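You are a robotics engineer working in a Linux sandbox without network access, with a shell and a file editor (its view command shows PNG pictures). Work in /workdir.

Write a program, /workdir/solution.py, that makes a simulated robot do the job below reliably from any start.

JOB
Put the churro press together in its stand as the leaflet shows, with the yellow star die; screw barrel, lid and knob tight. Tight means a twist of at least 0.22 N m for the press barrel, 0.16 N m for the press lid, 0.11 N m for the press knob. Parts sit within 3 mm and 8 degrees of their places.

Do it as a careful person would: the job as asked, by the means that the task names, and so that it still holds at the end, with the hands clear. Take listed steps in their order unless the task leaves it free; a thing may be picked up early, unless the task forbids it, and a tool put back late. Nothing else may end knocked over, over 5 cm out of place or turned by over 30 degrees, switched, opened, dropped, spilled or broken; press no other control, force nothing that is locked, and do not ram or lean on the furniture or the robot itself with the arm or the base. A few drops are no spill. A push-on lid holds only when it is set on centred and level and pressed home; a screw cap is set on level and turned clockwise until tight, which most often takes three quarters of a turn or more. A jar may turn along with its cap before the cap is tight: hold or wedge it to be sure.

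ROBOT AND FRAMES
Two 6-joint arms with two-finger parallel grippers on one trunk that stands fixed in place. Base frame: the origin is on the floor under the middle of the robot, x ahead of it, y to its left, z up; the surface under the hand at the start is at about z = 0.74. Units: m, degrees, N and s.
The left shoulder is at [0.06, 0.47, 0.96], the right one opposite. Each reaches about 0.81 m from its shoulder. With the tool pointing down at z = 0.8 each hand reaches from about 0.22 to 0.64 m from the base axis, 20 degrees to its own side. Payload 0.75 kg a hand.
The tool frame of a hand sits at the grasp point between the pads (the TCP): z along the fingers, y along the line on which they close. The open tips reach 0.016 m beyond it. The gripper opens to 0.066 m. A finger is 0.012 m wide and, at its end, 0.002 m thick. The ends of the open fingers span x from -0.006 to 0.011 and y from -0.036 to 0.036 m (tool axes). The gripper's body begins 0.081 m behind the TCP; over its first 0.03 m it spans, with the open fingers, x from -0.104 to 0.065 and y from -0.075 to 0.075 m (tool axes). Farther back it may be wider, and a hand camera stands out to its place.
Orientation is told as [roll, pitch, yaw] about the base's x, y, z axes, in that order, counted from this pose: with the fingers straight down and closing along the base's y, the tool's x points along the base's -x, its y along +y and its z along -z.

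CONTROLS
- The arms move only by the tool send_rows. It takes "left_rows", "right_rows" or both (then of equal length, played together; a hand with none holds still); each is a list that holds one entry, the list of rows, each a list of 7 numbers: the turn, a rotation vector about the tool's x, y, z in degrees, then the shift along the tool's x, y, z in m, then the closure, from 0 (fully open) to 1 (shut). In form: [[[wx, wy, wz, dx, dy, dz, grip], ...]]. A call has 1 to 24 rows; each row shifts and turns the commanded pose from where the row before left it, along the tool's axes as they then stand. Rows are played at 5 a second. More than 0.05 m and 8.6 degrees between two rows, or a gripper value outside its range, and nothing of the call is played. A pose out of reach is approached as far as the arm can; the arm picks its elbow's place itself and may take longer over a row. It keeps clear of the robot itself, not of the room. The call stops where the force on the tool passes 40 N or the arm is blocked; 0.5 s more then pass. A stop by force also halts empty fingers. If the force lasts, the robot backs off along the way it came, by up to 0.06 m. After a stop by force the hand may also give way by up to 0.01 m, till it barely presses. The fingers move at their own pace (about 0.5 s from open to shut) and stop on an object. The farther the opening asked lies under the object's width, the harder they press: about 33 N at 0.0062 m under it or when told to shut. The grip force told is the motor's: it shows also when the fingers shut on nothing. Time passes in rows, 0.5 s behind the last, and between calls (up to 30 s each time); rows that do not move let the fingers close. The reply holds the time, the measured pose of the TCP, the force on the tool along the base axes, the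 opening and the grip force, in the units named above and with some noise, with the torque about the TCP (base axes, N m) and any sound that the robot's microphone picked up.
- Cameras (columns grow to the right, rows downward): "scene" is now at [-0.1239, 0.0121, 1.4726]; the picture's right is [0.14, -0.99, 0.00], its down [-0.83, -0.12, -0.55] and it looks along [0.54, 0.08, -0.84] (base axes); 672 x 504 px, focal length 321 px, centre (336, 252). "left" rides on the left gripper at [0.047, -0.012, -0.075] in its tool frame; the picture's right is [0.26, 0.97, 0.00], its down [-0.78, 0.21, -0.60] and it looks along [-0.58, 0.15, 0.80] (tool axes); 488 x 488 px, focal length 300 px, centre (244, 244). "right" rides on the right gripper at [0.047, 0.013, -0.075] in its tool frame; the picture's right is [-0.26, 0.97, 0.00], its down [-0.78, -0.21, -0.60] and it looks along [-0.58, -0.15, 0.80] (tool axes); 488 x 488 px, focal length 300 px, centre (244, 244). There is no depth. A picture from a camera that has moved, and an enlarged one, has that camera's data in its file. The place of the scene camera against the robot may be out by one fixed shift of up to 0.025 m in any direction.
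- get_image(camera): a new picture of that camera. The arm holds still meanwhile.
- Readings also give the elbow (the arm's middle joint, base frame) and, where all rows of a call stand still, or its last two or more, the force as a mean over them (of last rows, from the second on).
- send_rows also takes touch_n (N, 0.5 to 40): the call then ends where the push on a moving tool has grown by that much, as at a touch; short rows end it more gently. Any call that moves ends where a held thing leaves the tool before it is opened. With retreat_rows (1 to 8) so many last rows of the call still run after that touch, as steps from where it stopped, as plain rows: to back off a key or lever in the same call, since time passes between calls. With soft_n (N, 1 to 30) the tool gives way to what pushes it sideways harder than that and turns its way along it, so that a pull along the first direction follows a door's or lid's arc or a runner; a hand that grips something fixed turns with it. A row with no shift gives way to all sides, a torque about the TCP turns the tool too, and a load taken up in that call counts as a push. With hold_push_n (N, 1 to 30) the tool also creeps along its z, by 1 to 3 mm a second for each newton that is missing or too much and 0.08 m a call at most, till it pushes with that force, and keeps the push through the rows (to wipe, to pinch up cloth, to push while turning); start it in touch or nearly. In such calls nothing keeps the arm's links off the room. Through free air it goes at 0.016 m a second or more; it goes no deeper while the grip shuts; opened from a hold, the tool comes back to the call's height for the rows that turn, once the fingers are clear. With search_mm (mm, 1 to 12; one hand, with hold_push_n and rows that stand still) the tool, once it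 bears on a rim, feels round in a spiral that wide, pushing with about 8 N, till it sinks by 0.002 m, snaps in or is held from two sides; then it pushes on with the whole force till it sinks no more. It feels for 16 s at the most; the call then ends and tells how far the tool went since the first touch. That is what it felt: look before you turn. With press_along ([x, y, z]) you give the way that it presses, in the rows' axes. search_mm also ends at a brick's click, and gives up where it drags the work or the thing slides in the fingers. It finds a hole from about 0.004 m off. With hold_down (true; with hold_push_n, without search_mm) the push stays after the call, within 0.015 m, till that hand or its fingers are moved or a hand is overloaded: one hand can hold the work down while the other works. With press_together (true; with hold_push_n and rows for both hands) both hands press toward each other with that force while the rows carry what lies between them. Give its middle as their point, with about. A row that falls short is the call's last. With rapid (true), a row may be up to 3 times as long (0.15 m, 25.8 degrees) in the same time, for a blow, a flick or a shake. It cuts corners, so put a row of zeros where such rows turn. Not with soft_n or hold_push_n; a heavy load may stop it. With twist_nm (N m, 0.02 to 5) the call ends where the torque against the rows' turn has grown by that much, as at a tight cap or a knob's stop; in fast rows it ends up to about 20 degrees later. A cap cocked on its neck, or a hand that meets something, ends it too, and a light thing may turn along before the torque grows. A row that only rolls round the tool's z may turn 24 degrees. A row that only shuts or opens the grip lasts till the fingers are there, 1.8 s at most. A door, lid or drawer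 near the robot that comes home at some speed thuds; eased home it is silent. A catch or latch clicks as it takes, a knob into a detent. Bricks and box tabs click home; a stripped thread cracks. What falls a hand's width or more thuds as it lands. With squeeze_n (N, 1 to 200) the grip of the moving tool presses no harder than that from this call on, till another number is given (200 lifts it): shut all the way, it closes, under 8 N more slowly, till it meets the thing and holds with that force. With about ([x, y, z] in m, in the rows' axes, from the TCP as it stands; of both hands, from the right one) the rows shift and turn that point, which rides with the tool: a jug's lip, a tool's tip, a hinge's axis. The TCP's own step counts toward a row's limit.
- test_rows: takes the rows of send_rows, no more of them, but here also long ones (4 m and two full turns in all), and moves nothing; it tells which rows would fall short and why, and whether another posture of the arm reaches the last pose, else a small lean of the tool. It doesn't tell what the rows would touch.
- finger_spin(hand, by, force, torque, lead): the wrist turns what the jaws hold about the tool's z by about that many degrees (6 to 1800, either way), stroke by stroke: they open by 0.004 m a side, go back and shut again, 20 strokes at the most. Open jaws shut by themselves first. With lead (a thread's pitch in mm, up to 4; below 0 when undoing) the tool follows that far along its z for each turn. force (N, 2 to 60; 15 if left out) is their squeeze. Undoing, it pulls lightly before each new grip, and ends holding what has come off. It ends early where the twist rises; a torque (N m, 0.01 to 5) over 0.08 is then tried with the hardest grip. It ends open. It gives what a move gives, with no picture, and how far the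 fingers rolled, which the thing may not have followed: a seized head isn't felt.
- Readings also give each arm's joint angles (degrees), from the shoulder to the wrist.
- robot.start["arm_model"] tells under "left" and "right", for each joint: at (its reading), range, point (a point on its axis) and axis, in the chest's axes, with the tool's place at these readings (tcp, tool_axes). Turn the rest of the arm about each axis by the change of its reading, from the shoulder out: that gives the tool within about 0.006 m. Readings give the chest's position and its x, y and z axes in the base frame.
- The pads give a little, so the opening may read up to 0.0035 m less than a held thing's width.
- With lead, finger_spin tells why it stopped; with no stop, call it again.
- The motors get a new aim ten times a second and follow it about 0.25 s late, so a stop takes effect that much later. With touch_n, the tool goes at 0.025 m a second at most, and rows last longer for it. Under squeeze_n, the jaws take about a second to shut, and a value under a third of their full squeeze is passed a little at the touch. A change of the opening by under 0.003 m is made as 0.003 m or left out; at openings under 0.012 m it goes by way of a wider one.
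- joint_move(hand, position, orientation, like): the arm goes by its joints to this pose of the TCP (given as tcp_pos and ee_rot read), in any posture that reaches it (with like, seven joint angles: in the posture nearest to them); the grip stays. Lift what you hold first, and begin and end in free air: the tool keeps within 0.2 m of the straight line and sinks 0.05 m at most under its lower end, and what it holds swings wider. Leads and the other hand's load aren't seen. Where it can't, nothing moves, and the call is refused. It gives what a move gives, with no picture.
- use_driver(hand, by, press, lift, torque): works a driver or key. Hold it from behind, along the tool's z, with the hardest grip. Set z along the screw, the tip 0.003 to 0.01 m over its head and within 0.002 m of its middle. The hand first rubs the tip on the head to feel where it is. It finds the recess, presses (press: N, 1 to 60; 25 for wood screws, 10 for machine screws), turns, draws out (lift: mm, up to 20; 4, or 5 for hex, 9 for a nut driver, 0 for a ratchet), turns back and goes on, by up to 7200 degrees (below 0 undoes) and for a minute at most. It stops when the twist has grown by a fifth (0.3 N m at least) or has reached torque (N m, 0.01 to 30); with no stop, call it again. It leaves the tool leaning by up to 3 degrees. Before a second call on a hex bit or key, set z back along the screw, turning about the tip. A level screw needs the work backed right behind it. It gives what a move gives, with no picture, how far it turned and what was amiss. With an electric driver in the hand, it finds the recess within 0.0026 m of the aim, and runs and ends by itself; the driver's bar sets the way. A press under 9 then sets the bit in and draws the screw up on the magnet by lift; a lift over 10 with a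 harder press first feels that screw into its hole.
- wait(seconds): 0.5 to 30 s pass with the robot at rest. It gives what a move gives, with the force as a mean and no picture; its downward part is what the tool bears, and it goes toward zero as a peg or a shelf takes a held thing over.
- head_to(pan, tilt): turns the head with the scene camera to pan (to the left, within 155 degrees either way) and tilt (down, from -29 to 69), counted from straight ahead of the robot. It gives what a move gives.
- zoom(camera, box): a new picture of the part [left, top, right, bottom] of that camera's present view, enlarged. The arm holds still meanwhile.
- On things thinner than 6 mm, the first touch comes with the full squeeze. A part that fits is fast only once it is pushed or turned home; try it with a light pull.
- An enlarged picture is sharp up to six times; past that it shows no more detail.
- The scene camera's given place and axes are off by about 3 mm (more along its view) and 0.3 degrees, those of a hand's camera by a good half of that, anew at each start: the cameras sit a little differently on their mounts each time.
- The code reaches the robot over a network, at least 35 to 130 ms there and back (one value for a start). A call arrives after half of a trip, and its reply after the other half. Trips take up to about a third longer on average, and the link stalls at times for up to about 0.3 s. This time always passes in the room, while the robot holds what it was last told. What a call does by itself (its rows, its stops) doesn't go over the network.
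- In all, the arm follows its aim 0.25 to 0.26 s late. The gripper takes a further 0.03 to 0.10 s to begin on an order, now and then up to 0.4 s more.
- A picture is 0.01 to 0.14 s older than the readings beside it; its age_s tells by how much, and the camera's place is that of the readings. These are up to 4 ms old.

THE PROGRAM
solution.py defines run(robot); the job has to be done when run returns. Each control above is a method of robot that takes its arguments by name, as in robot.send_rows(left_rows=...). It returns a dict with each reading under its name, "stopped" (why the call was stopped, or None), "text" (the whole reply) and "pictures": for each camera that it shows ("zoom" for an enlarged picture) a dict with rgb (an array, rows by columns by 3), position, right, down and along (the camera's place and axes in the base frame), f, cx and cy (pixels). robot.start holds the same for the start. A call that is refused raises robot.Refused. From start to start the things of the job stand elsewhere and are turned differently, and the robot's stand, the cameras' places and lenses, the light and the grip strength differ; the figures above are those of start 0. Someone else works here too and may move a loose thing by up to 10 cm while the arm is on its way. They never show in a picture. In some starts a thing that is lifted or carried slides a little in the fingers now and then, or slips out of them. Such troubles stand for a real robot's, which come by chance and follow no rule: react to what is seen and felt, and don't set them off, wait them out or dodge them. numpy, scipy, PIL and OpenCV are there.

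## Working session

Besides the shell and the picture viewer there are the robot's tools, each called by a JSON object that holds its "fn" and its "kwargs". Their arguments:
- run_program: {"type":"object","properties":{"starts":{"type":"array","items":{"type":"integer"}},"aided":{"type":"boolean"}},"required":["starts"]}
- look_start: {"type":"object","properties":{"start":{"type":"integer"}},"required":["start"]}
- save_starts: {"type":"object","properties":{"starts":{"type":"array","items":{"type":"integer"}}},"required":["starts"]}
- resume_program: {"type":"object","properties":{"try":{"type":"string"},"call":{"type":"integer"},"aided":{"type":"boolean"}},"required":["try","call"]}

Start 0 reads:
clock: 0.0
left_tcp_pos: [0.3615, 0.2102, 0.9968]
left_ee_rot: [0.4, 0.4, 0.0]
left_wrist_force: [0.0, -0.1, -0.1]
left_moment: [0.0, 0.0, -0.02]
left_gripper_width: 0.0659
left_grip_force: 0.2
left_joint angles: [40.7, 8.7, 0.0, 91.1, 0.0, 80.8, 40.7]
left_elbow: [0.1389, 0.4019, 1.2482]
right_tcp_pos: [0.3235, -0.1442, 1.0092]
right_ee_rot: [-0.5, 0.4, 0.1]
right_wrist_force: [-0.6, 0.1, -0.4]
right_moment: [0.03, -0.02, -0.01]
right_gripper_width: 0.0659
right_grip_force: 0.0
right_joint angles: [51.0, 12.5, 0.0, 83.4, 0.0, 84.8, 50.9]
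right_elbow: [0.1371, -0.3739, 1.2401]
chest position: [-0.0, -0.0, 0.9599]
chest axes: [[1.0, -0.0002, 0.0], [0.0002, 1.0, 0.0], [0.0, 0.0, 1.0]]
head pan, tilt: [8.2, 56.7]
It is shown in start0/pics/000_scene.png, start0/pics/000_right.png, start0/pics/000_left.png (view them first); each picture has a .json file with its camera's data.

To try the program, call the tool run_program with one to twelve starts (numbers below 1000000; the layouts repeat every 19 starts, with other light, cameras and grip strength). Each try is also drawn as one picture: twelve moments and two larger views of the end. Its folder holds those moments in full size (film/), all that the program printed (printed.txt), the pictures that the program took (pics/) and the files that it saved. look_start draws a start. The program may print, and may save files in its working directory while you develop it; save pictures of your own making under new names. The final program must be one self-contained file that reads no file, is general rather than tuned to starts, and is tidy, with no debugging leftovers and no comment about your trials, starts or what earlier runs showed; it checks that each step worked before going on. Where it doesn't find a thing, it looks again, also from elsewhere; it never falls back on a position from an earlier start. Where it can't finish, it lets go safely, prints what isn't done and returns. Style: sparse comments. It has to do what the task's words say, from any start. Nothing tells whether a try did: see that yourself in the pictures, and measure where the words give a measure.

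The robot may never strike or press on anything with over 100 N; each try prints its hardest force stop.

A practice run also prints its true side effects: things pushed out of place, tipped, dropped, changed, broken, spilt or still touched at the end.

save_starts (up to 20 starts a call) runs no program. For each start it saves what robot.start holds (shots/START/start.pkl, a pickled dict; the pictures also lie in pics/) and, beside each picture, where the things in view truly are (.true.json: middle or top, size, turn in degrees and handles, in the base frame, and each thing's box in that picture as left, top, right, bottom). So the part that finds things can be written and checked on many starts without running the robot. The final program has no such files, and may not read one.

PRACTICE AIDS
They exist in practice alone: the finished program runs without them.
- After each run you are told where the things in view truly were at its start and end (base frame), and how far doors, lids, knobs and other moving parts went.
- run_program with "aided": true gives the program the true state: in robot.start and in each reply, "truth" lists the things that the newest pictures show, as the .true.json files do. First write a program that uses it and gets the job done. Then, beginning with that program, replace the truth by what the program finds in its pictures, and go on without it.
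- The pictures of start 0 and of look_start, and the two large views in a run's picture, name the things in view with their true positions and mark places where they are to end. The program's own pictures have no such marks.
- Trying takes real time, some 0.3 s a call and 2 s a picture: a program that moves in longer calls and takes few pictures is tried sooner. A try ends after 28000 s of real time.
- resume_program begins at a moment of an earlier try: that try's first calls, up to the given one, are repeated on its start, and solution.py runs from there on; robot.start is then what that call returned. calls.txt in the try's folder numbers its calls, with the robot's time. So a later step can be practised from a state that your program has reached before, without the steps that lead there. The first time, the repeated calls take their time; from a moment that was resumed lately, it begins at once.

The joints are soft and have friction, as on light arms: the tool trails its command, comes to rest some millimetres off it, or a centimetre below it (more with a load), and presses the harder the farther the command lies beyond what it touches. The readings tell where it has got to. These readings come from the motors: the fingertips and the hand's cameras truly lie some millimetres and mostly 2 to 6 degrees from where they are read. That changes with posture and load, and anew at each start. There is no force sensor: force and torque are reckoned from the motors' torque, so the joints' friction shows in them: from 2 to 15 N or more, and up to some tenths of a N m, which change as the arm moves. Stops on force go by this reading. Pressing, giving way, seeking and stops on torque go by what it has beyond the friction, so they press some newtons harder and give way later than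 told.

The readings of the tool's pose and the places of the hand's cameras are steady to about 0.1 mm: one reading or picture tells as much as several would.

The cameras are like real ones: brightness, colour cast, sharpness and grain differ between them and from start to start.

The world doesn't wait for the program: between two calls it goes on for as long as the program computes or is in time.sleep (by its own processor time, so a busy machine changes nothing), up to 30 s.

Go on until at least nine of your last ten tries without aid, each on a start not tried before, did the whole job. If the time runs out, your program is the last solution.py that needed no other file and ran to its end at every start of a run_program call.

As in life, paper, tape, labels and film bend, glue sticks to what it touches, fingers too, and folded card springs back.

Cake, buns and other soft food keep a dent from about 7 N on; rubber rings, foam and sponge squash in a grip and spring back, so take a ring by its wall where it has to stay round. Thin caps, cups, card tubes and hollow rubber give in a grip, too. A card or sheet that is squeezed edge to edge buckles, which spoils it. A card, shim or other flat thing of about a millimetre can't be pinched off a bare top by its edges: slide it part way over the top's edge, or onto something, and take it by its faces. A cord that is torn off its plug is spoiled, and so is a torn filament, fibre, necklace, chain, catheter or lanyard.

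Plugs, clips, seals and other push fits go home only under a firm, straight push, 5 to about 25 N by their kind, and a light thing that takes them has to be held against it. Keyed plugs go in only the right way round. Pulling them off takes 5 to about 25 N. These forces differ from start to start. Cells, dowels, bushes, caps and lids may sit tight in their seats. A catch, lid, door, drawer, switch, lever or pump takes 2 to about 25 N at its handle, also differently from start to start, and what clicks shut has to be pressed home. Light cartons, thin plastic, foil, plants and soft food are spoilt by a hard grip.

```bash
cd /workdir; ls -laR . | head -50; cat start0/pics/*.json; nproc; free -g
```

```text
.:
total 16
drwxr-xr-x  4 agent agent 4096 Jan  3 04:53 .
drwxr-xr-x 22 root  root  4096 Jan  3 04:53 ..
drwxr-xr-x  2 agent agent 4096 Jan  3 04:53 pics
drwxr-xr-x  3 agent agent 4096 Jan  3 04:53 start0

./pics:
total 8
drwxr-xr-x 2 agent agent 4096 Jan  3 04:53 .
drwxr-xr-x 4 agent agent 4096 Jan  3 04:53 ..

./start0:
total 12
drwxr-xr-x 3 agent agent 4096 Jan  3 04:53 .
drwxr-xr-x 4 agent agent 4096 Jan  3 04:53 ..
drwxr-xr-x 2 agent agent 4096 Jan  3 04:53 pics

./start0/pics:
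total 1176
drwxr-xr-x 2 agent agent   4096 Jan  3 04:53 .
drwxr-xr-x 3 agent agent   4096 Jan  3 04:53 ..
-rw-r--r-- 1 agent agent    197 Jan  1  1970 000_left.json
-rw-r--r-- 1 agent agent 383855 Jan  1  1970 000_left.png
-rw-r--r-- 1 agent agent    199 Jan  1  1970 000_right.json
-rw-r--r-- 1 agent agent 327686 Jan  1  1970 000_right.png
-rw-r--r-- 1 agent agent    199 Jan  1  1970 000_scene.json
-rw-r--r-- 1 agent agent 466064 Jan  1  1970 000_scene.png
{"position": [0.3156, 0.1952, 1.0718], "right": [-0.2571, 0.9664, 0.009], "down": [0.7801, 0.2021, 0.5921], "along": [0.5704, 0.1593, -0.8058], "f": 300.1, "cx": 244.0, "cy": 244.0, "age_s": 0.046}{"position": [0.2754, -0.1327, 1.0848], "right": [0.2537, 0.9673, -0.0097], "down": [0.7808, -0.1989, 0.5923], "along": [0.571, -0.1578, -0.8056], "f": 300.1, "cx": 244.0, "cy": 244.0, "age_s": 0.02}{"position": [-0.1239, 0.0121, 1.4726], "right": [0.1432, -0.9897, 0.0], "down": [-0.8277, -0.1198, -0.5483], "along": [0.5426, 0.0785, -0.8363], "f": 320.9, "cx": 336.0, "cy": 252.0, "age_s": 0.042}2
               total        used        free      shared  buff/cache   available
Mem:               3           0           3           0           0           3
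Swap:              0           0           0
```

View /workdir/start0/pics/000_scene.png

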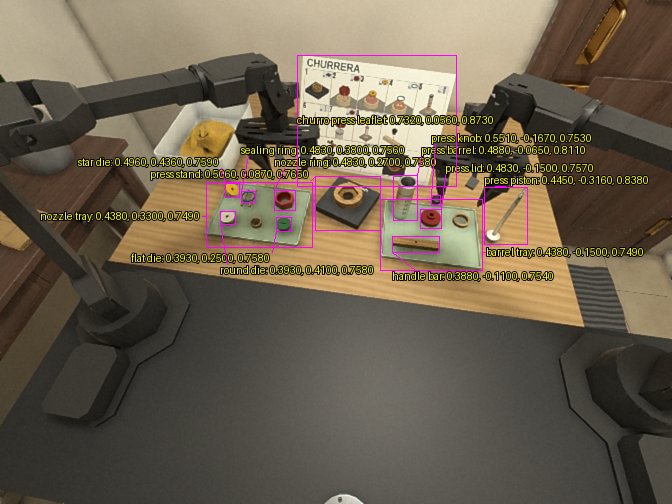

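View /workdir/start0/pics/000_right.png

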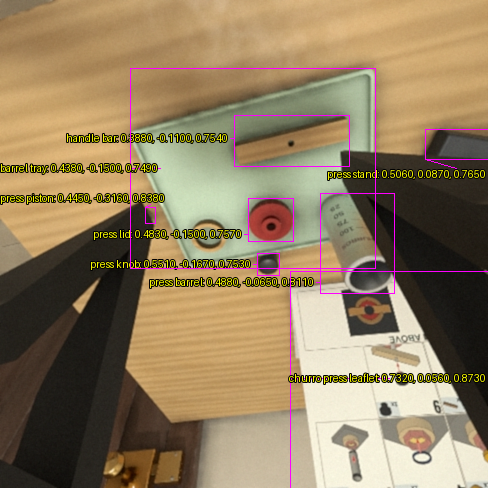

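View /workdir/start0/pics/000_left.png

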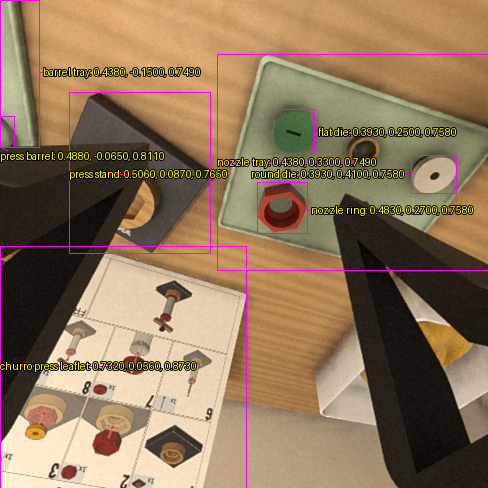

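{"fn": "save_starts", "kwargs": {"starts": [0,1,2,3,4,5,6,7,8,9,10,11,12,13,14,15,16,17,18]}}

```text
shots/0: start.pkl, pics/000_scene.true.json, pics/000_right.true.json, pics/000_left.true.json
shots/1: start.pkl, pics/000_scene.true.json, pics/000_right.true.json, pics/000_left.true.json
shots/2: start.pkl, pics/000_scene.true.json, pics/000_right.true.json, pics/000_left.true.json
shots/3: start.pkl, pics/000_scene.true.json, pics/000_right.true.json, pics/000_left.true.json
shots/4: start.pkl, pics/000_scene.true.json, pics/000_right.true.json, pics/000_left.true.json
shots/5: start.pkl, pics/000_scene.true.json, pics/000_right.true.json, pics/000_left.true.json
shots/6: start.pkl, pics/000_scene.true.json, pics/000_right.true.json, pics/000_left.true.json
shots/7: start.pkl, pics/000_scene.true.json, pics/000_right.true.json, pics/000_left.true.json
shots/8: start.pkl, pics/000_scene.true.json, pics/000_right.true.json, pics/000_left.true.json
shots/9: start.pkl, pics/000_scene.true.json, pics/000_right.true.json, pics/000_left.true.json
shots/10: start.pkl, pics/000_scene.true.json, pics/000_right.true.json, pics/000_left.true.json
shots/11: start.pkl, pics/000_scene.true.json, pics/000_right.true.json, pics/000_left.true.json
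shots/12: start.pkl, pics/000_scene.true.json, pics/000_right.true.json, pics/000_left.true.json
shots/13: start.pkl, pics/000_scene.true.json, pics/000_right.true.json, pics/000_left.true.json
shots/14: start.pkl, pics/000_scene.true.json, pics/000_right.true.json, pics/000_left.true.json
shots/15: start.pkl, pics/000_scene.true.json, pics/000_right.true.json, pics/000_left.true.json
shots/16: start.pkl, pics/000_scene.true.json, pics/000_right.true.json, pics/000_left.true.json
shots/17: start.pkl, pics/000_scene.true.json, pics/000_right.true.json, pics/000_left.true.json
shots/18: start.pkl, pics/000_scene.true.json, pics/000_right.true.json, pics/000_left.true.json
```

```bash
cd /workdir; cat > solution.py <<'EOF'
import numpy as np
def run(robot):
    s=robot.start
    for k,v in s.items():
        if k!='pictures': print(k,':',v)
    r=robot.zoom(camera='scene',box=[290,50,466,182]); print(r['text'])
    for k,v in r.items():
        if k!='pictures': print(k,':',v)
    print({k:(v.shape if k=='rgb' else v) for k,v in r['pictures']['zoom'].items()})
    r=robot.send_rows(left_rows=[[[0,0,0,0.01,0.04,0,0]]*5],right_rows=[[[0,0,0,0.01,-0.04,0,0]]*5]); print(r['text']); print(r['pictures'].keys())
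    robot.zoom(camera='scene',box=[290,50,466,182])
    robot.zoom(camera='scene',box=[295,55,385,122])
    robot.zoom(camera='scene',box=[370,65,460,132])
    robot.zoom(camera='scene',box=[295,100,385,167])
    robot.zoom(camera='scene',box=[365,115,455,182])
    robot.zoom(camera='scene',box=[204,170,316,254])
    robot.zoom(camera='scene',box=[300,160,412,244])
    robot.zoom(camera='scene',box=[375,170,487,270])
    robot.zoom(camera='scene',box=[430,170,542,254])
EOF
```

```text
(no output)
```

{"fn": "run_program", "kwargs": {"starts": [0], "aided": true}}

```text
start 0: the program ran to its end; ended at 3 s after 11 calls; force stops 0; side effects: none; picture: runs/002_start0/film.png
truly, at the start (base frame, m): press stand middle [0.506, 0.087, 0.765], turned 68.0 degrees; nozzle ring middle [0.483, 0.27, 0.758], turned -90.0 degrees; star die middle [0.496, 0.436, 0.759], turned 73.0 degrees; sealing ring middle [0.483, 0.38, 0.756], turned -90.0 degrees; press piston middle [0.445, -0.316, 0.838], turned -177.0 degrees; handle bar middle [0.388, -0.11, 0.754], turned -90.0 degrees; press barrel middle [0.488, -0.065, 0.811], turned -90.0 degrees; press lid middle [0.483, -0.15, 0.757], turned -90.0 degrees; press knob middle [0.551, -0.167, 0.753], turned -34.0 degrees; flat die middle [0.393, 0.25, 0.758], turned -90.0 degrees; barrel tray middle [0.438, -0.15, 0.749], turned -90.0 degrees; nozzle tray middle [0.438, 0.33, 0.749], turned -90.0 degrees; round die middle [0.393, 0.41, 0.758], turned -90.0 degrees; churro press leaflet middle [0.732, 0.056, 0.873], turned -95.0 degrees
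truly, at the end (base frame, m): press stand middle [0.506, 0.087, 0.765], turned 68.0 degrees; nozzle ring middle [0.483, 0.27, 0.758], turned -90.0 degrees; star die middle [0.496, 0.436, 0.759], turned 73.0 degrees; sealing ring middle [0.483, 0.38, 0.756], turned -90.0 degrees; press piston middle [0.445, -0.316, 0.838], turned -177.0 degrees; handle bar middle [0.388, -0.11, 0.754], turned -90.0 degrees; press barrel middle [0.488, -0.065, 0.811], turned -90.0 degrees; press lid middle [0.483, -0.15, 0.757], turned -90.0 degrees; press knob middle [0.551, -0.167, 0.753], turned -34.0 degrees; round die middle [0.393, 0.41, 0.758], turned -90.0 degrees; nozzle tray middle [0.438, 0.33, 0.749], turned -90.0 degrees; flat die middle [0.393, 0.25, 0.758], turned -90.0 degrees; barrel tray middle [0.438, -0.15, 0.749], turned -90.0 degrees
, 0.838], 'size': [0.034, 0.034, 0.196], 'yaw': -177.0, 'tilt': 0, 'foot_top_z': [0.74, 0.936]}, {'name': 'handle bar', 'centre': [0.388, -0.11, 0.754], 'size': [0.12, 0.022, 0.016], 'yaw': -90.0, 'tilt': 0, 'foot_top_z': [0.746, 0.762]}, {'name': 'press barrel', 'centre': [0.488, -0.065, 0.811], 'size': [0.047, 0.047, 0.13], 'yaw': -90.0, 'tilt': 0, 'foot_top_z': [0.746, 0.876]}, {'name': 'press lid', 'centre': [0.483, -0.15, 0.757], 'size': [0.056, 0.056, 0.022], 'yaw': -90.0, 'tilt': 0, 'foot_top_z': [0.746, 0.768]}, {'name': 'press knob', 'centre': [0.551, -0.167, 0.753], 'size': [0.03, 0.03, 0.027], 'yaw': -34.0, 'tilt': 0, 'foot_top_z': [0.74, 0.767]}, {'name': 'flat die', 'centre': [0.393, 0.25, 0.758], 'size': [0.041, 0.041, 0.018], 'yaw': -90.0, 'tilt': 0, 'foot_top_z': [0.749, 0.767]}, {'name': 'barrel tray', 'centre': [0.438, -0.15, 0.749], 'size': [0.26, 0.2, 0.018], 'yaw': -90.0, 'tilt': 0, 'foot_top_z': [0.74, 0.758]},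 {'name': 'nozzle tray', 'centre': [0.438, 0.33, 0.749], 'size': [0.26, 0.2, 0.018], 'yaw': -90.0, 'tilt': 0, 'foot_top_z': [0.74, 0.758]}, {'name': 'round die', 'centre': [0.393, 0.41, 0.758], 'size': [0.041, 0.041, 0.018], 'yaw': -90.0, 'tilt': 0, 'foot_top_z': [0.749, 0.767]}, {'name': 'churro press leaflet', 'centre': [0.732, 0.056, 0.873], 'size': [0.42, 0.193, 0.265], 'yaw': -95.0, 'tilt': 0, 'foot_top_z': [0.74, 1.005]}]
{'position': array([-0.1239,  0.012 ,  1.4726]), 'right': array([ 0.1434, -0.9897,  0.    ]), 'down': array([-0.8276, -0.12  , -0.5483]), 'along': array([ 0.5426,  0.0786, -0.8363]), 'f': 1225.2, 'cx': 175.6, 'cy': 771.3, 'age_s': 0.032, 'rgb': (504, 672, 3)}
clock: 1.8
left_tcp_pos: [0.3094, 0.4076, 0.9959]
left_ee_rot: [-0.3, 0.9, -0.1]
left_wrist_force: [12.4, -3.1, 2.1]
left_moment: [-0.17, -0.3, 0.03]
left_gripper_width: 0.0659
left_grip_force: 0.1
left_joint angles: [13.6, -17.2, 0.0, 120.4, 0.6, 77.6, 13.4]
left_elbow: [0.029, 0.4779, 1.2639]
right_tcp_pos: [0.2769, -0.3405, 1.0118]
right_ee_rot: [-0.1, 0.5, 0.1]
right_wrist_force: [9.7, 6.5, 1.1]
right_moment: [0.25, -0.34, -0.04]
right_gripper_width: 0.0659
right_grip_force: 0.0
right_joint angles: [30.7, -19.0, 0.0, 118.9, 0.2, 80.6, 30.5]
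right_elbow: [0.0251, -0.4911, 1.2632]
left joints allow a turn about the tool's z of: [180.0, -160.0]
right joints allow a turn about the tool's z of: [140.0, -200.0]
chest position: [-0.0, -0.0, 0.9599]
chest axes: [[1.0, 0.0, 0.0], [0.0, 1.0, 0.0], [0.0, 0.0, 1.0]]
head pan, tilt: [8.2, 56.7]
dict_keys([])
```

```bash
cd /workdir; ls -R runs/002_start0; cat runs/002_start0/printed.txt | cut -c1-3500; cat runs/002_start0/calls.txt; cat shots/0/pics/000_scene.true.json
```

```text
runs/002_start0:
calls.txt
film
film.png
pics
printed.txt
solution.py

runs/002_start0/film:
00_0s.png
01_0s.png
02_0s.png
03_0s.png
04_0s.png
05_0s.png
06_3s.png
07_3s.png
08_3s.png
09_3s.png
10_3s.png
11_3s.png

runs/002_start0/pics:
000_left.json
000_left.png
000_right.json
000_right.png
000_scene.json
000_scene.png
001_zoom.json
001_zoom.png
003_zoom.json
003_zoom.png
004_zoom.json
004_zoom.png
005_zoom.json
005_zoom.png
006_zoom.json
006_zoom.png
007_zoom.json
007_zoom.png
008_zoom.json
008_zoom.png
009_zoom.json
009_zoom.png
010_zoom.json
010_zoom.png
011_zoom.json
011_zoom.png
stopped : None
text : clock: 0.0
left_tcp_pos: [0.3615, 0.2102, 0.9968]
left_ee_rot: [0.4, 0.4, 0.0]
left_wrist_force: [0.0, -0.1, -0.1]
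left_moment: [0.0, 0.0, -0.02]
left_gripper_width: 0.0659
left_grip_force: 0.2
left_joint angles: [40.7, 8.7, 0.0, 91.1, 0.0, 80.8, 40.7]
left_elbow: [0.1389, 0.4019, 1.2482]
right_tcp_pos: [0.3235, -0.1442, 1.0092]
right_ee_rot: [-0.5, 0.4, 0.1]
right_wrist_force: [-0.6, 0.1, -0.4]
right_moment: [0.03, -0.02, -0.01]
right_gripper_width: 0.0659
right_grip_force: 0.0
right_joint angles: [51.0, 12.5, 0.0, 83.4, 0.0, 84.8, 50.9]
right_elbow: [0.1371, -0.3739, 1.2401]
chest position: [-0.0, -0.0, 0.9599]
chest axes: [[1.0, -0.0002, 0.0], [0.0002, 1.0, 0.0], [0.0, 0.0, 1.0]]
head pan, tilt: [8.2, 56.7]
clock : 0.0
left_tcp_pos : [0.3615, 0.2102, 0.9968]
left_ee_rot : [0.4, 0.4, 0.0]
left_wrist_force : [0.0, -0.1, -0.1]
left_moment : [0.0, 0.0, -0.02]
left_gripper_width : 0.0659
left_grip_force : 0.2
left_joint angles : [40.7, 8.7, 0.0, 91.1, 0.0, 80.8, 40.7]
left_elbow : [0.1389, 0.4019, 1.2482]
right_tcp_pos : [0.3235, -0.1442, 1.0092]
right_ee_rot : [-0.5, 0.4, 0.1]
right_wrist_force : [-0.6, 0.1, -0.4]
right_moment : [0.03, -0.02, -0.01]
right_gripper_width : 0.0659
right_grip_force : 0.0
right_joint angles : [51.0, 12.5, 0.0, 83.4, 0.0, 84.8, 50.9]
right_elbow : [0.1371, -0.3739, 1.2401]
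chest position : [-0.0, -0.0, 0.9599]
chest axes : [[1.0, -0.0002, 0.0], [0.0002, 1.0, 0.0], [0.0, 0.0, 1.0]]
head pan, tilt : [8.2, 56.7]
truth : [{'name': 'press stand', 'centre': [0.506, 0.087, 0.765], 'size': [0.14, 0.14, 0.051], 'yaw': 68.0, 'tilt': 0, 'foot_top_z': [0.74, 0.791]}, {'name': 'nozzle ring', 'centre': [0.483, 0.27, 0.758], 'size': [0.051, 0.059, 0.024], 'yaw': -90.0, 'tilt': 0, 'foot_top_z': [0.746, 0.77]}, {'name': 'star die', 'centre': [0.496, 0.436, 0.759], 'size': [0.041, 0.041, 0.018], 'yaw': 73.0, 'tilt': 42, 'foot_top_z': [0.736, 0.782]}, {'name': 'sealing ring', 'centre': [0.483, 0.38, 0.756], 'size': [0.041, 0.041, 0.004], 'yaw': -90.0, 'tilt': 0, 'foot_top_z': [0.754, 0.758]}, {'name': 'press piston', 'centre': [0.445, -0.316, 0.838], 'size': [0.034, 0.034, 0.196], 'yaw': -177.0, 'tilt': 0, 'foot_top_z': [0.74, 0.936]}, {'name': 'handle bar', 'centre': [0.388, -0.11, 0.754], 'size': [0.12, 0.022, 0.016], 'yaw': -90.0, 'tilt': 0, 'foot_top_z': [0.746, 0.762]}, {'name': 'press barrel', 'centre': [0.488, -0.065, 0.811], 'size': [0.047, 0.047, 0.13], 'yaw': -90.0, 'tilt': 0, 'foot_top_z': [0.746, 0.876]}, {'name': 'press lid', 'centre': [0.483, -0.15, 0.757], 'size': [0.056, 0.056, 0.022], 'yaw': -90.0, 'tilt': 0, 'foot_top_z': [0.746, 0.768]}, {'name': 'press knob', 'centre': [0.551, -0.167, 0.753], 'size': [0.03, 0.03, 0.027], 'yaw': -34.0, 'tilt': 0, 'foot_top_z': [0.74, 0.767]}, {'name': 'flat die', 'centre': [0.393, 0.25, 0.758], 'size': [0.041, 0.041, 0.018], 'yaw': -90.0, 'tilt': 0, 'foot_top_z': [0.749, 0.767]}, {'name': 'barrel tray', 'centre': [0.438, -0.15, 0.749], 'size': [0.26, 0.2, 0.018], 'yaw': -90.0, 'tilt': 0, 'foot_top_z': [0.74, 0.758]}, {'name': 'nozzle tray', 'centre': [0.438, 0.33, 0.749], 'size': [0.26, 0.2, 0.018], 'yaw':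 -90.0, 'tilt': 0, 'foot_top_z': [0.74, 0.758]}, {'name': 'round die', 'centre': [0.393, 0.41, 0.758], 'size': [0.041, 0.041, 0.018], 'yaw': -90.0, 'tilt': 0, 'foot_top_z': [0.749, 0.767]}, {'name': 'churro press leaflet', 'centre': [0.732, 0.056, 0.873], 'size': [0.42, 0.193, 0.265], 'yaw': -95.0, 'tilt': 0, 'foot_top_z': [0.74, 1.005]}]
arm_model : {'left': {'at': [40.73, 8.72, 0.0, 91.09, 0.03, 80.79, 40.71], 'range': [[-175.0, 175.0], [-104.0, 70.0], [0.0, 0.0], [2.0, 178.0], [-175.0, 175.0], [-105.0, 126.0], [-175.0, 175.0]], 'point': [[0.06, 0.47, -0.048], [0.06, 0.47, 0.0], [0.06, 0.47, 0.0], [0.1391, 0.4019, 0.2875], [0.2884, 0.2733, 0.2534], [0.3631, 0.209, 0.2364], [0.3622, 0.2097, 0.1317]], 'axis': [[0.0, 0.0, -1.0], [0.6525, 0.7578, 0.0], [0.0, 0.0, 0.0], [0.6525, 0.7578, 0.0], [-0.7467, 0.643, 0.1703], [0.6525, 0.7578, -0.0006], [0.0083, -0.0063, 0.9999]], 'slides': [False, False, False, False, False, False, False], 'tcp': [0.3615, 0.2103, 0.0367], 'tool_axes': [[-1.0, -0.0006, 0.0075], [-0.0006, 1.0, 0.0063], [-0.0075, 0.0063, -1.0]]}, 'right': {'at': [51.01, 12.5, 0.0, 83.44, 0.04, 84.77, 50.85], 'range': [[-175.0, 175.0], [-104.0, 70.0], [0.0, 0.0], [2.0, 178.0], [-175.0, 175.0], [-105.0, 126.0], [-175.0, 175.0]], 'point': [[0.06, -0.47, -0.0481], [0.06, -0.47, 0.0], [0.06, -0.47, 0.0], [0.1374, -0.3744, 0.28], [0.2626, -0.2197, 0.2593], [0.3252, -0.1424, 0.249], [0.3243, -0.1434, 0.1442]], 'axis': [[0.0, 0.0, 1.0], [-0.7772, 0.6292, 0.0], [0.0, 0.0, 0.0], [-0.7772, 0.6292, 0.0], [0.6258, 0.7731, -0.1034], [-0.7772, 0.6292, 0.0007], [-0.0083, -0.0092, -0.9999]], 'slides': [False, False, False, False, False, False, False], 'tcp': [0.3236, -0.1443, 0.0492], 'tool_axes': [[-1.0, -0.0018, 0.0075], [-0.0019, 1.0, -0.0092], [-0.0075, -0.0092, -0.9999]]}}
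3.82 times; it has an f, cx and cy of its own
stopped : None
text : 3.82 times; it has an f, cx and cy of its own
3.82 times; it has an f, cx and cy of its own : 
truth : [{'name': 'press stand', 'centre': [0.506, 0.087, 0.765], 'size': [0.14, 0.14, 0.051], 'yaw': 68.0, 'tilt': 0, 'foot_top_z': [0.74, 0.791]}, {'name': 'nozzle ring', 'centre': [0.483, 0.27, 0.758], 'size': [0.051, 0.059, 0.024], 'yaw': -90.0, 'tilt': 0, 'foot_top_z': [0.746, 0.77]}, {'name': 'star die', 'centre': [0.496, 0.436, 0.759], 'size': [0.041, 0.041, 0.018], 'yaw': 73.0, 'tilt': 42, 'foot_top_z': [0.736, 0.782]}, {'name': 'sealing ring', 'centre': [0.483, 0.38, 0.756], 'size': [0.041, 0.041, 0.004], 'yaw': -90.0, 'tilt': 0, 'foot_top_z': [0.754, 0.758]}, {'name': 'press piston', 'centre': [0.445, -0.316, 0.838], 'size': [0.034, 0.034, 0.196], 'yaw': -177.0, 'tilt': 0, 'foot_top_z': [0.74, 0.936]}, {'name': 'handle bar', 'centre': [0.388, -0.11, 0.754], 'size': [0.12, 0.022, 0.016], 'yaw': -90.0, 'tilt': 0, 'foot_top_z': [0.746, 0.762]}, {'name': 'press barrel', 'centre': [0.488, -0.065, 0.811], 'size': [0.047, 0.047, 0.13], 'yaw': -90.0, 'tilt': 0, 'foot_top_z': [0.746, 0.876]}, {'name': 'press lid', 'centre': [0.483, -0.15, 0.757], 'size': [0.056, 0.056, 0.022], 'yaw': -90.0, 'tilt': 0, 'foot_top_z': [0.746, 0.768]}, {'name': 'press knob', 'centre': [0.551, -0.167, 0.753], 'size': [0.03, 0.03, 0.027], 'yaw': -34.0, 'tilt': 0, 'foot_top_z': [0.74, 0.767]}, {'name': 'flat die', 'centre': [0.393, 0.25, 0.758], 'size': [0.041, 0.041, 0.018], 'yaw': -90.0, 'tilt': 0, 'foot_top_z': [0.749, 0.767]}, {'name': 'barrel tray', 'centre': [0.438, -0.15, 0.749], 'size': [0.26, 0.2, 0.018], 'yaw': -90.0, 'tilt': 0, 'foot_top_z': [0.74, 0.758]}, {'name': 'nozzle tray', 'centre': [0.438, 0.33, 0.749], 'size': [0.26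, 0.2, 0.018], 'yaw': -90.0, 'tilt': 0, 'foot_top_z': [0.74, 0.758]}, {'name': 'round die', 'centre': [0.393, 0.41, 0.758], 'size': [0.041, 0.041, 0.018], 'yaw': -90.0, 'tilt': 0, 'foot_top_z': [0.749, 0.767]}, {'name': 'churro press leaflet', 'centre': [0.732, 0.056, 0.873], 'size': [0.42, 0.193, 0.265], 'yaw': -95.0, 'tilt': 0, 'foot_top_z': [0.74, 1.005]}]
{'position': array([-0.1239,  0.012 ,  1.4726]), 'right': array([ 0.1434, -0.9897,  0.    ]), 'down': array([-0.8276, -0.12  , -0.5483]), 'along': array([ 0.5426,  0.0786, -0.8363]), 'f': 1225.2, 'cx': 175.6, 'cy': 771.3, 'age_s': 0.032, 'rgb': (504, 672, 3)}
clock: 1.8
left_tcp_pos: [0.3094, 0.4076, 0.9959]
left_ee_rot: [-0.3, 0.9, -0.1]
left_wrist_force: [12.4, -3.1, 2.1]
left_moment: [-0.17, -0.3, 0.03]
left_gripper_width: 0.0659
left_grip_force: 0.1
left_joint angles: [13.6, -17.2, 0.0, 120.4, 0.6, 77.6, 13.4]
left_elbow: [0.029, 0.4779, 1.2639]
right_tcp_pos: [0.2769, -0.3405, 1.0118]
right_ee_rot: [-0.1, 0.5, 0.1]
right_wrist_force: [9.7, 6.5, 1.1]
right_moment: [0.25, -0.34, -0.04]
right_gripper_width: 0.0659
right_grip_force: 0.0
right_joint angles: [30.7, -19.0, 0.0, 118.9, 0.2, 80.6, 30.5]
right_elbow: [0.0251, -0.4911, 1.2632]
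left joints allow a turn about the tool's z of: [180.0, -160.0]
right joints allow a turn about the tool's z of: [140.0, -200.0]
chest position: [-0.0, -0.0, 0.9599]
chest axes: [[1.0, 0.0, 0.0], [0.0, 1.0, 0.0], [0.0, 0.0, 1.0]]
head pan, tilt: [8.2, 56.7]
dict_keys([])
1 0.1 s zoom
2 1.8 s send_rows
3 1.9 s zoom
4 2.1 s zoom
5 2.2 s zoom
6 2.4 s zoom
7 2.5 s zoom
8 2.6 s zoom
9 2.8 s zoom
10 2.9 s zoom
11 3.1 s zoom
{"time_s": 0.0, "things": [{"name": "press stand", "centre": [0.506, 0.087, 0.765], "size": [0.14, 0.14, 0.051], "yaw": 68.0, "tilt": 0, "foot_top_z": [0.74, 0.791], "box": [315, 176, 380, 230]}, {"name": "nozzle ring", "centre": [0.483, 0.27, 0.758], "size": [0.051, 0.059, 0.024], "yaw": -90.0, "tilt": 0, "foot_top_z": [0.746, 0.77], "box": [274, 190, 295, 210]}, {"name": "star die", "centre": [0.496, 0.436, 0.759], "size": [0.041, 0.041, 0.018], "yaw": 73.0, "tilt": 42, "foot_top_z": [0.736, 0.782], "box": [225, 183, 239, 197]}, {"name": "sealing ring", "centre": [0.483, 0.38, 0.756], "size": [0.041, 0.041, 0.004], "yaw": -90.0, "tilt": 0, "foot_top_z": [0.754, 0.758], "box": [241, 191, 255, 202]}, {"name": "press piston", "centre": [0.445, -0.316, 0.838], "size": [0.034, 0.034, 0.196], "yaw": -177.0, "tilt": 0, "foot_top_z": [0.74, 0.936], "box": [484, 187, 527, 244]}, {"name": "handle bar", "centre": [0.388, -0.11, 0.754], "size": [0.12, 0.022, 0.016], "yaw": -90.0, "tilt": 0, "foot_top_z": [0.746, 0.762], "box": [392, 236, 439, 252]}, {"name": "press barrel", "centre": [0.488, -0.065, 0.811], "size": [0.047, 0.047, 0.13], "yaw": -90.0, "tilt": 0, "foot_top_z": [0.746, 0.876], "box": [393, 175, 417, 220]}, {"name": "press lid", "centre": [0.483, -0.15, 0.757], "size": [0.056, 0.056, 0.022], "yaw": -90.0, "tilt": 0, "foot_top_z": [0.746, 0.768], "box": [420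, 209, 441, 228]}, {"name": "press knob", "centre": [0.551, -0.167, 0.753], "size": [0.03, 0.03, 0.027], "yaw": -34.0, "tilt": 0, "foot_top_z": [0.74, 0.767], "box": [431, 195, 440, 205]}, {"name": "flat die", "centre": [0.393, 0.25, 0.758], "size": [0.041, 0.041, 0.018], "yaw": -90.0, "tilt": 0, "foot_top_z": [0.749, 0.767], "box": [276, 217, 291, 231]}, {"name": "barrel tray", "centre": [0.438, -0.15, 0.749], "size": [0.26, 0.2, 0.018], "yaw": -90.0, "tilt": 0, "foot_top_z": [0.74, 0.758], "box": [380, 199, 482, 270]}, {"name": "nozzle tray", "centre": [0.438, 0.33, 0.749], "size": [0.26, 0.2, 0.018], "yaw": -90.0, "tilt": 0, "foot_top_z": [0.74, 0.758], "box": [206, 182, 312, 247]}, {"name": "round die", "centre": [0.393, 0.41, 0.758], "size": [0.041, 0.041, 0.018], "yaw": -90.0, "tilt": 0, "foot_top_z": [0.749, 0.767], "box": [220, 211, 235, 224]}, {"name": "churro press leaflet", "centre": [0.732, 0.056, 0.873], "size": [0.42, 0.193, 0.265], "yaw": -95.0, "tilt": 0, "foot_top_z": [0.74, 1.005], "box": [297, 55, 456, 186]}]}
```

View /workdir/runs/002_start0/pics/003_zoom.png

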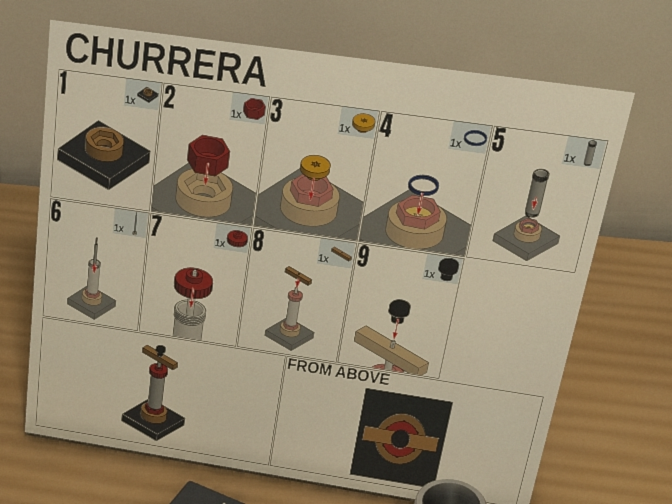

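```bash
cd /workdir; mkdir -p dev v; cat > dev/mont.py <<'EOF'
import sys
from PIL import Image, ImageDraw
def mont(files,out,cols=2,scale=1.0,label=True):
    ims=[Image.open(f).convert('RGB') if isinstance(f,str) else Image.fromarray(f) for f in files]
    ims=[i.resize((int(i.width*scale),int(i.height*scale)),Image.LANCZOS) for i in ims]
    w=max(i.width for i in ims);h=max(i.height for i in ims)
    rows=(len(ims)+cols-1)//cols
    M=Image.new('RGB',(w*cols,h*rows))
    for k,i in enumerate(ims):
        if label and isinstance(files[k],str):
            p=files[k].split('/'); ImageDraw.Draw(i).text((2,2),(p[-3]+' ' if len(p)>2 else '')+p[-1][:-4],fill=(0,255,255))
        M.paste(i,((k%cols)*w,(k//cols)*h))
    M.save(out)
if __name__=='__main__':
    mont(sys.argv[4:],sys.argv[1],int(sys.argv[2]),float(sys.argv[3]))
EOF
python3 dev/mont.py v/a.png 2 1 runs/002_start0/pics/00[4-7]_zoom.png; python3 dev/mont.py v/b.png 2 1 runs/002_start0/pics/0{08,09,10,11}_zoom.png
```

```text
(no output)
```

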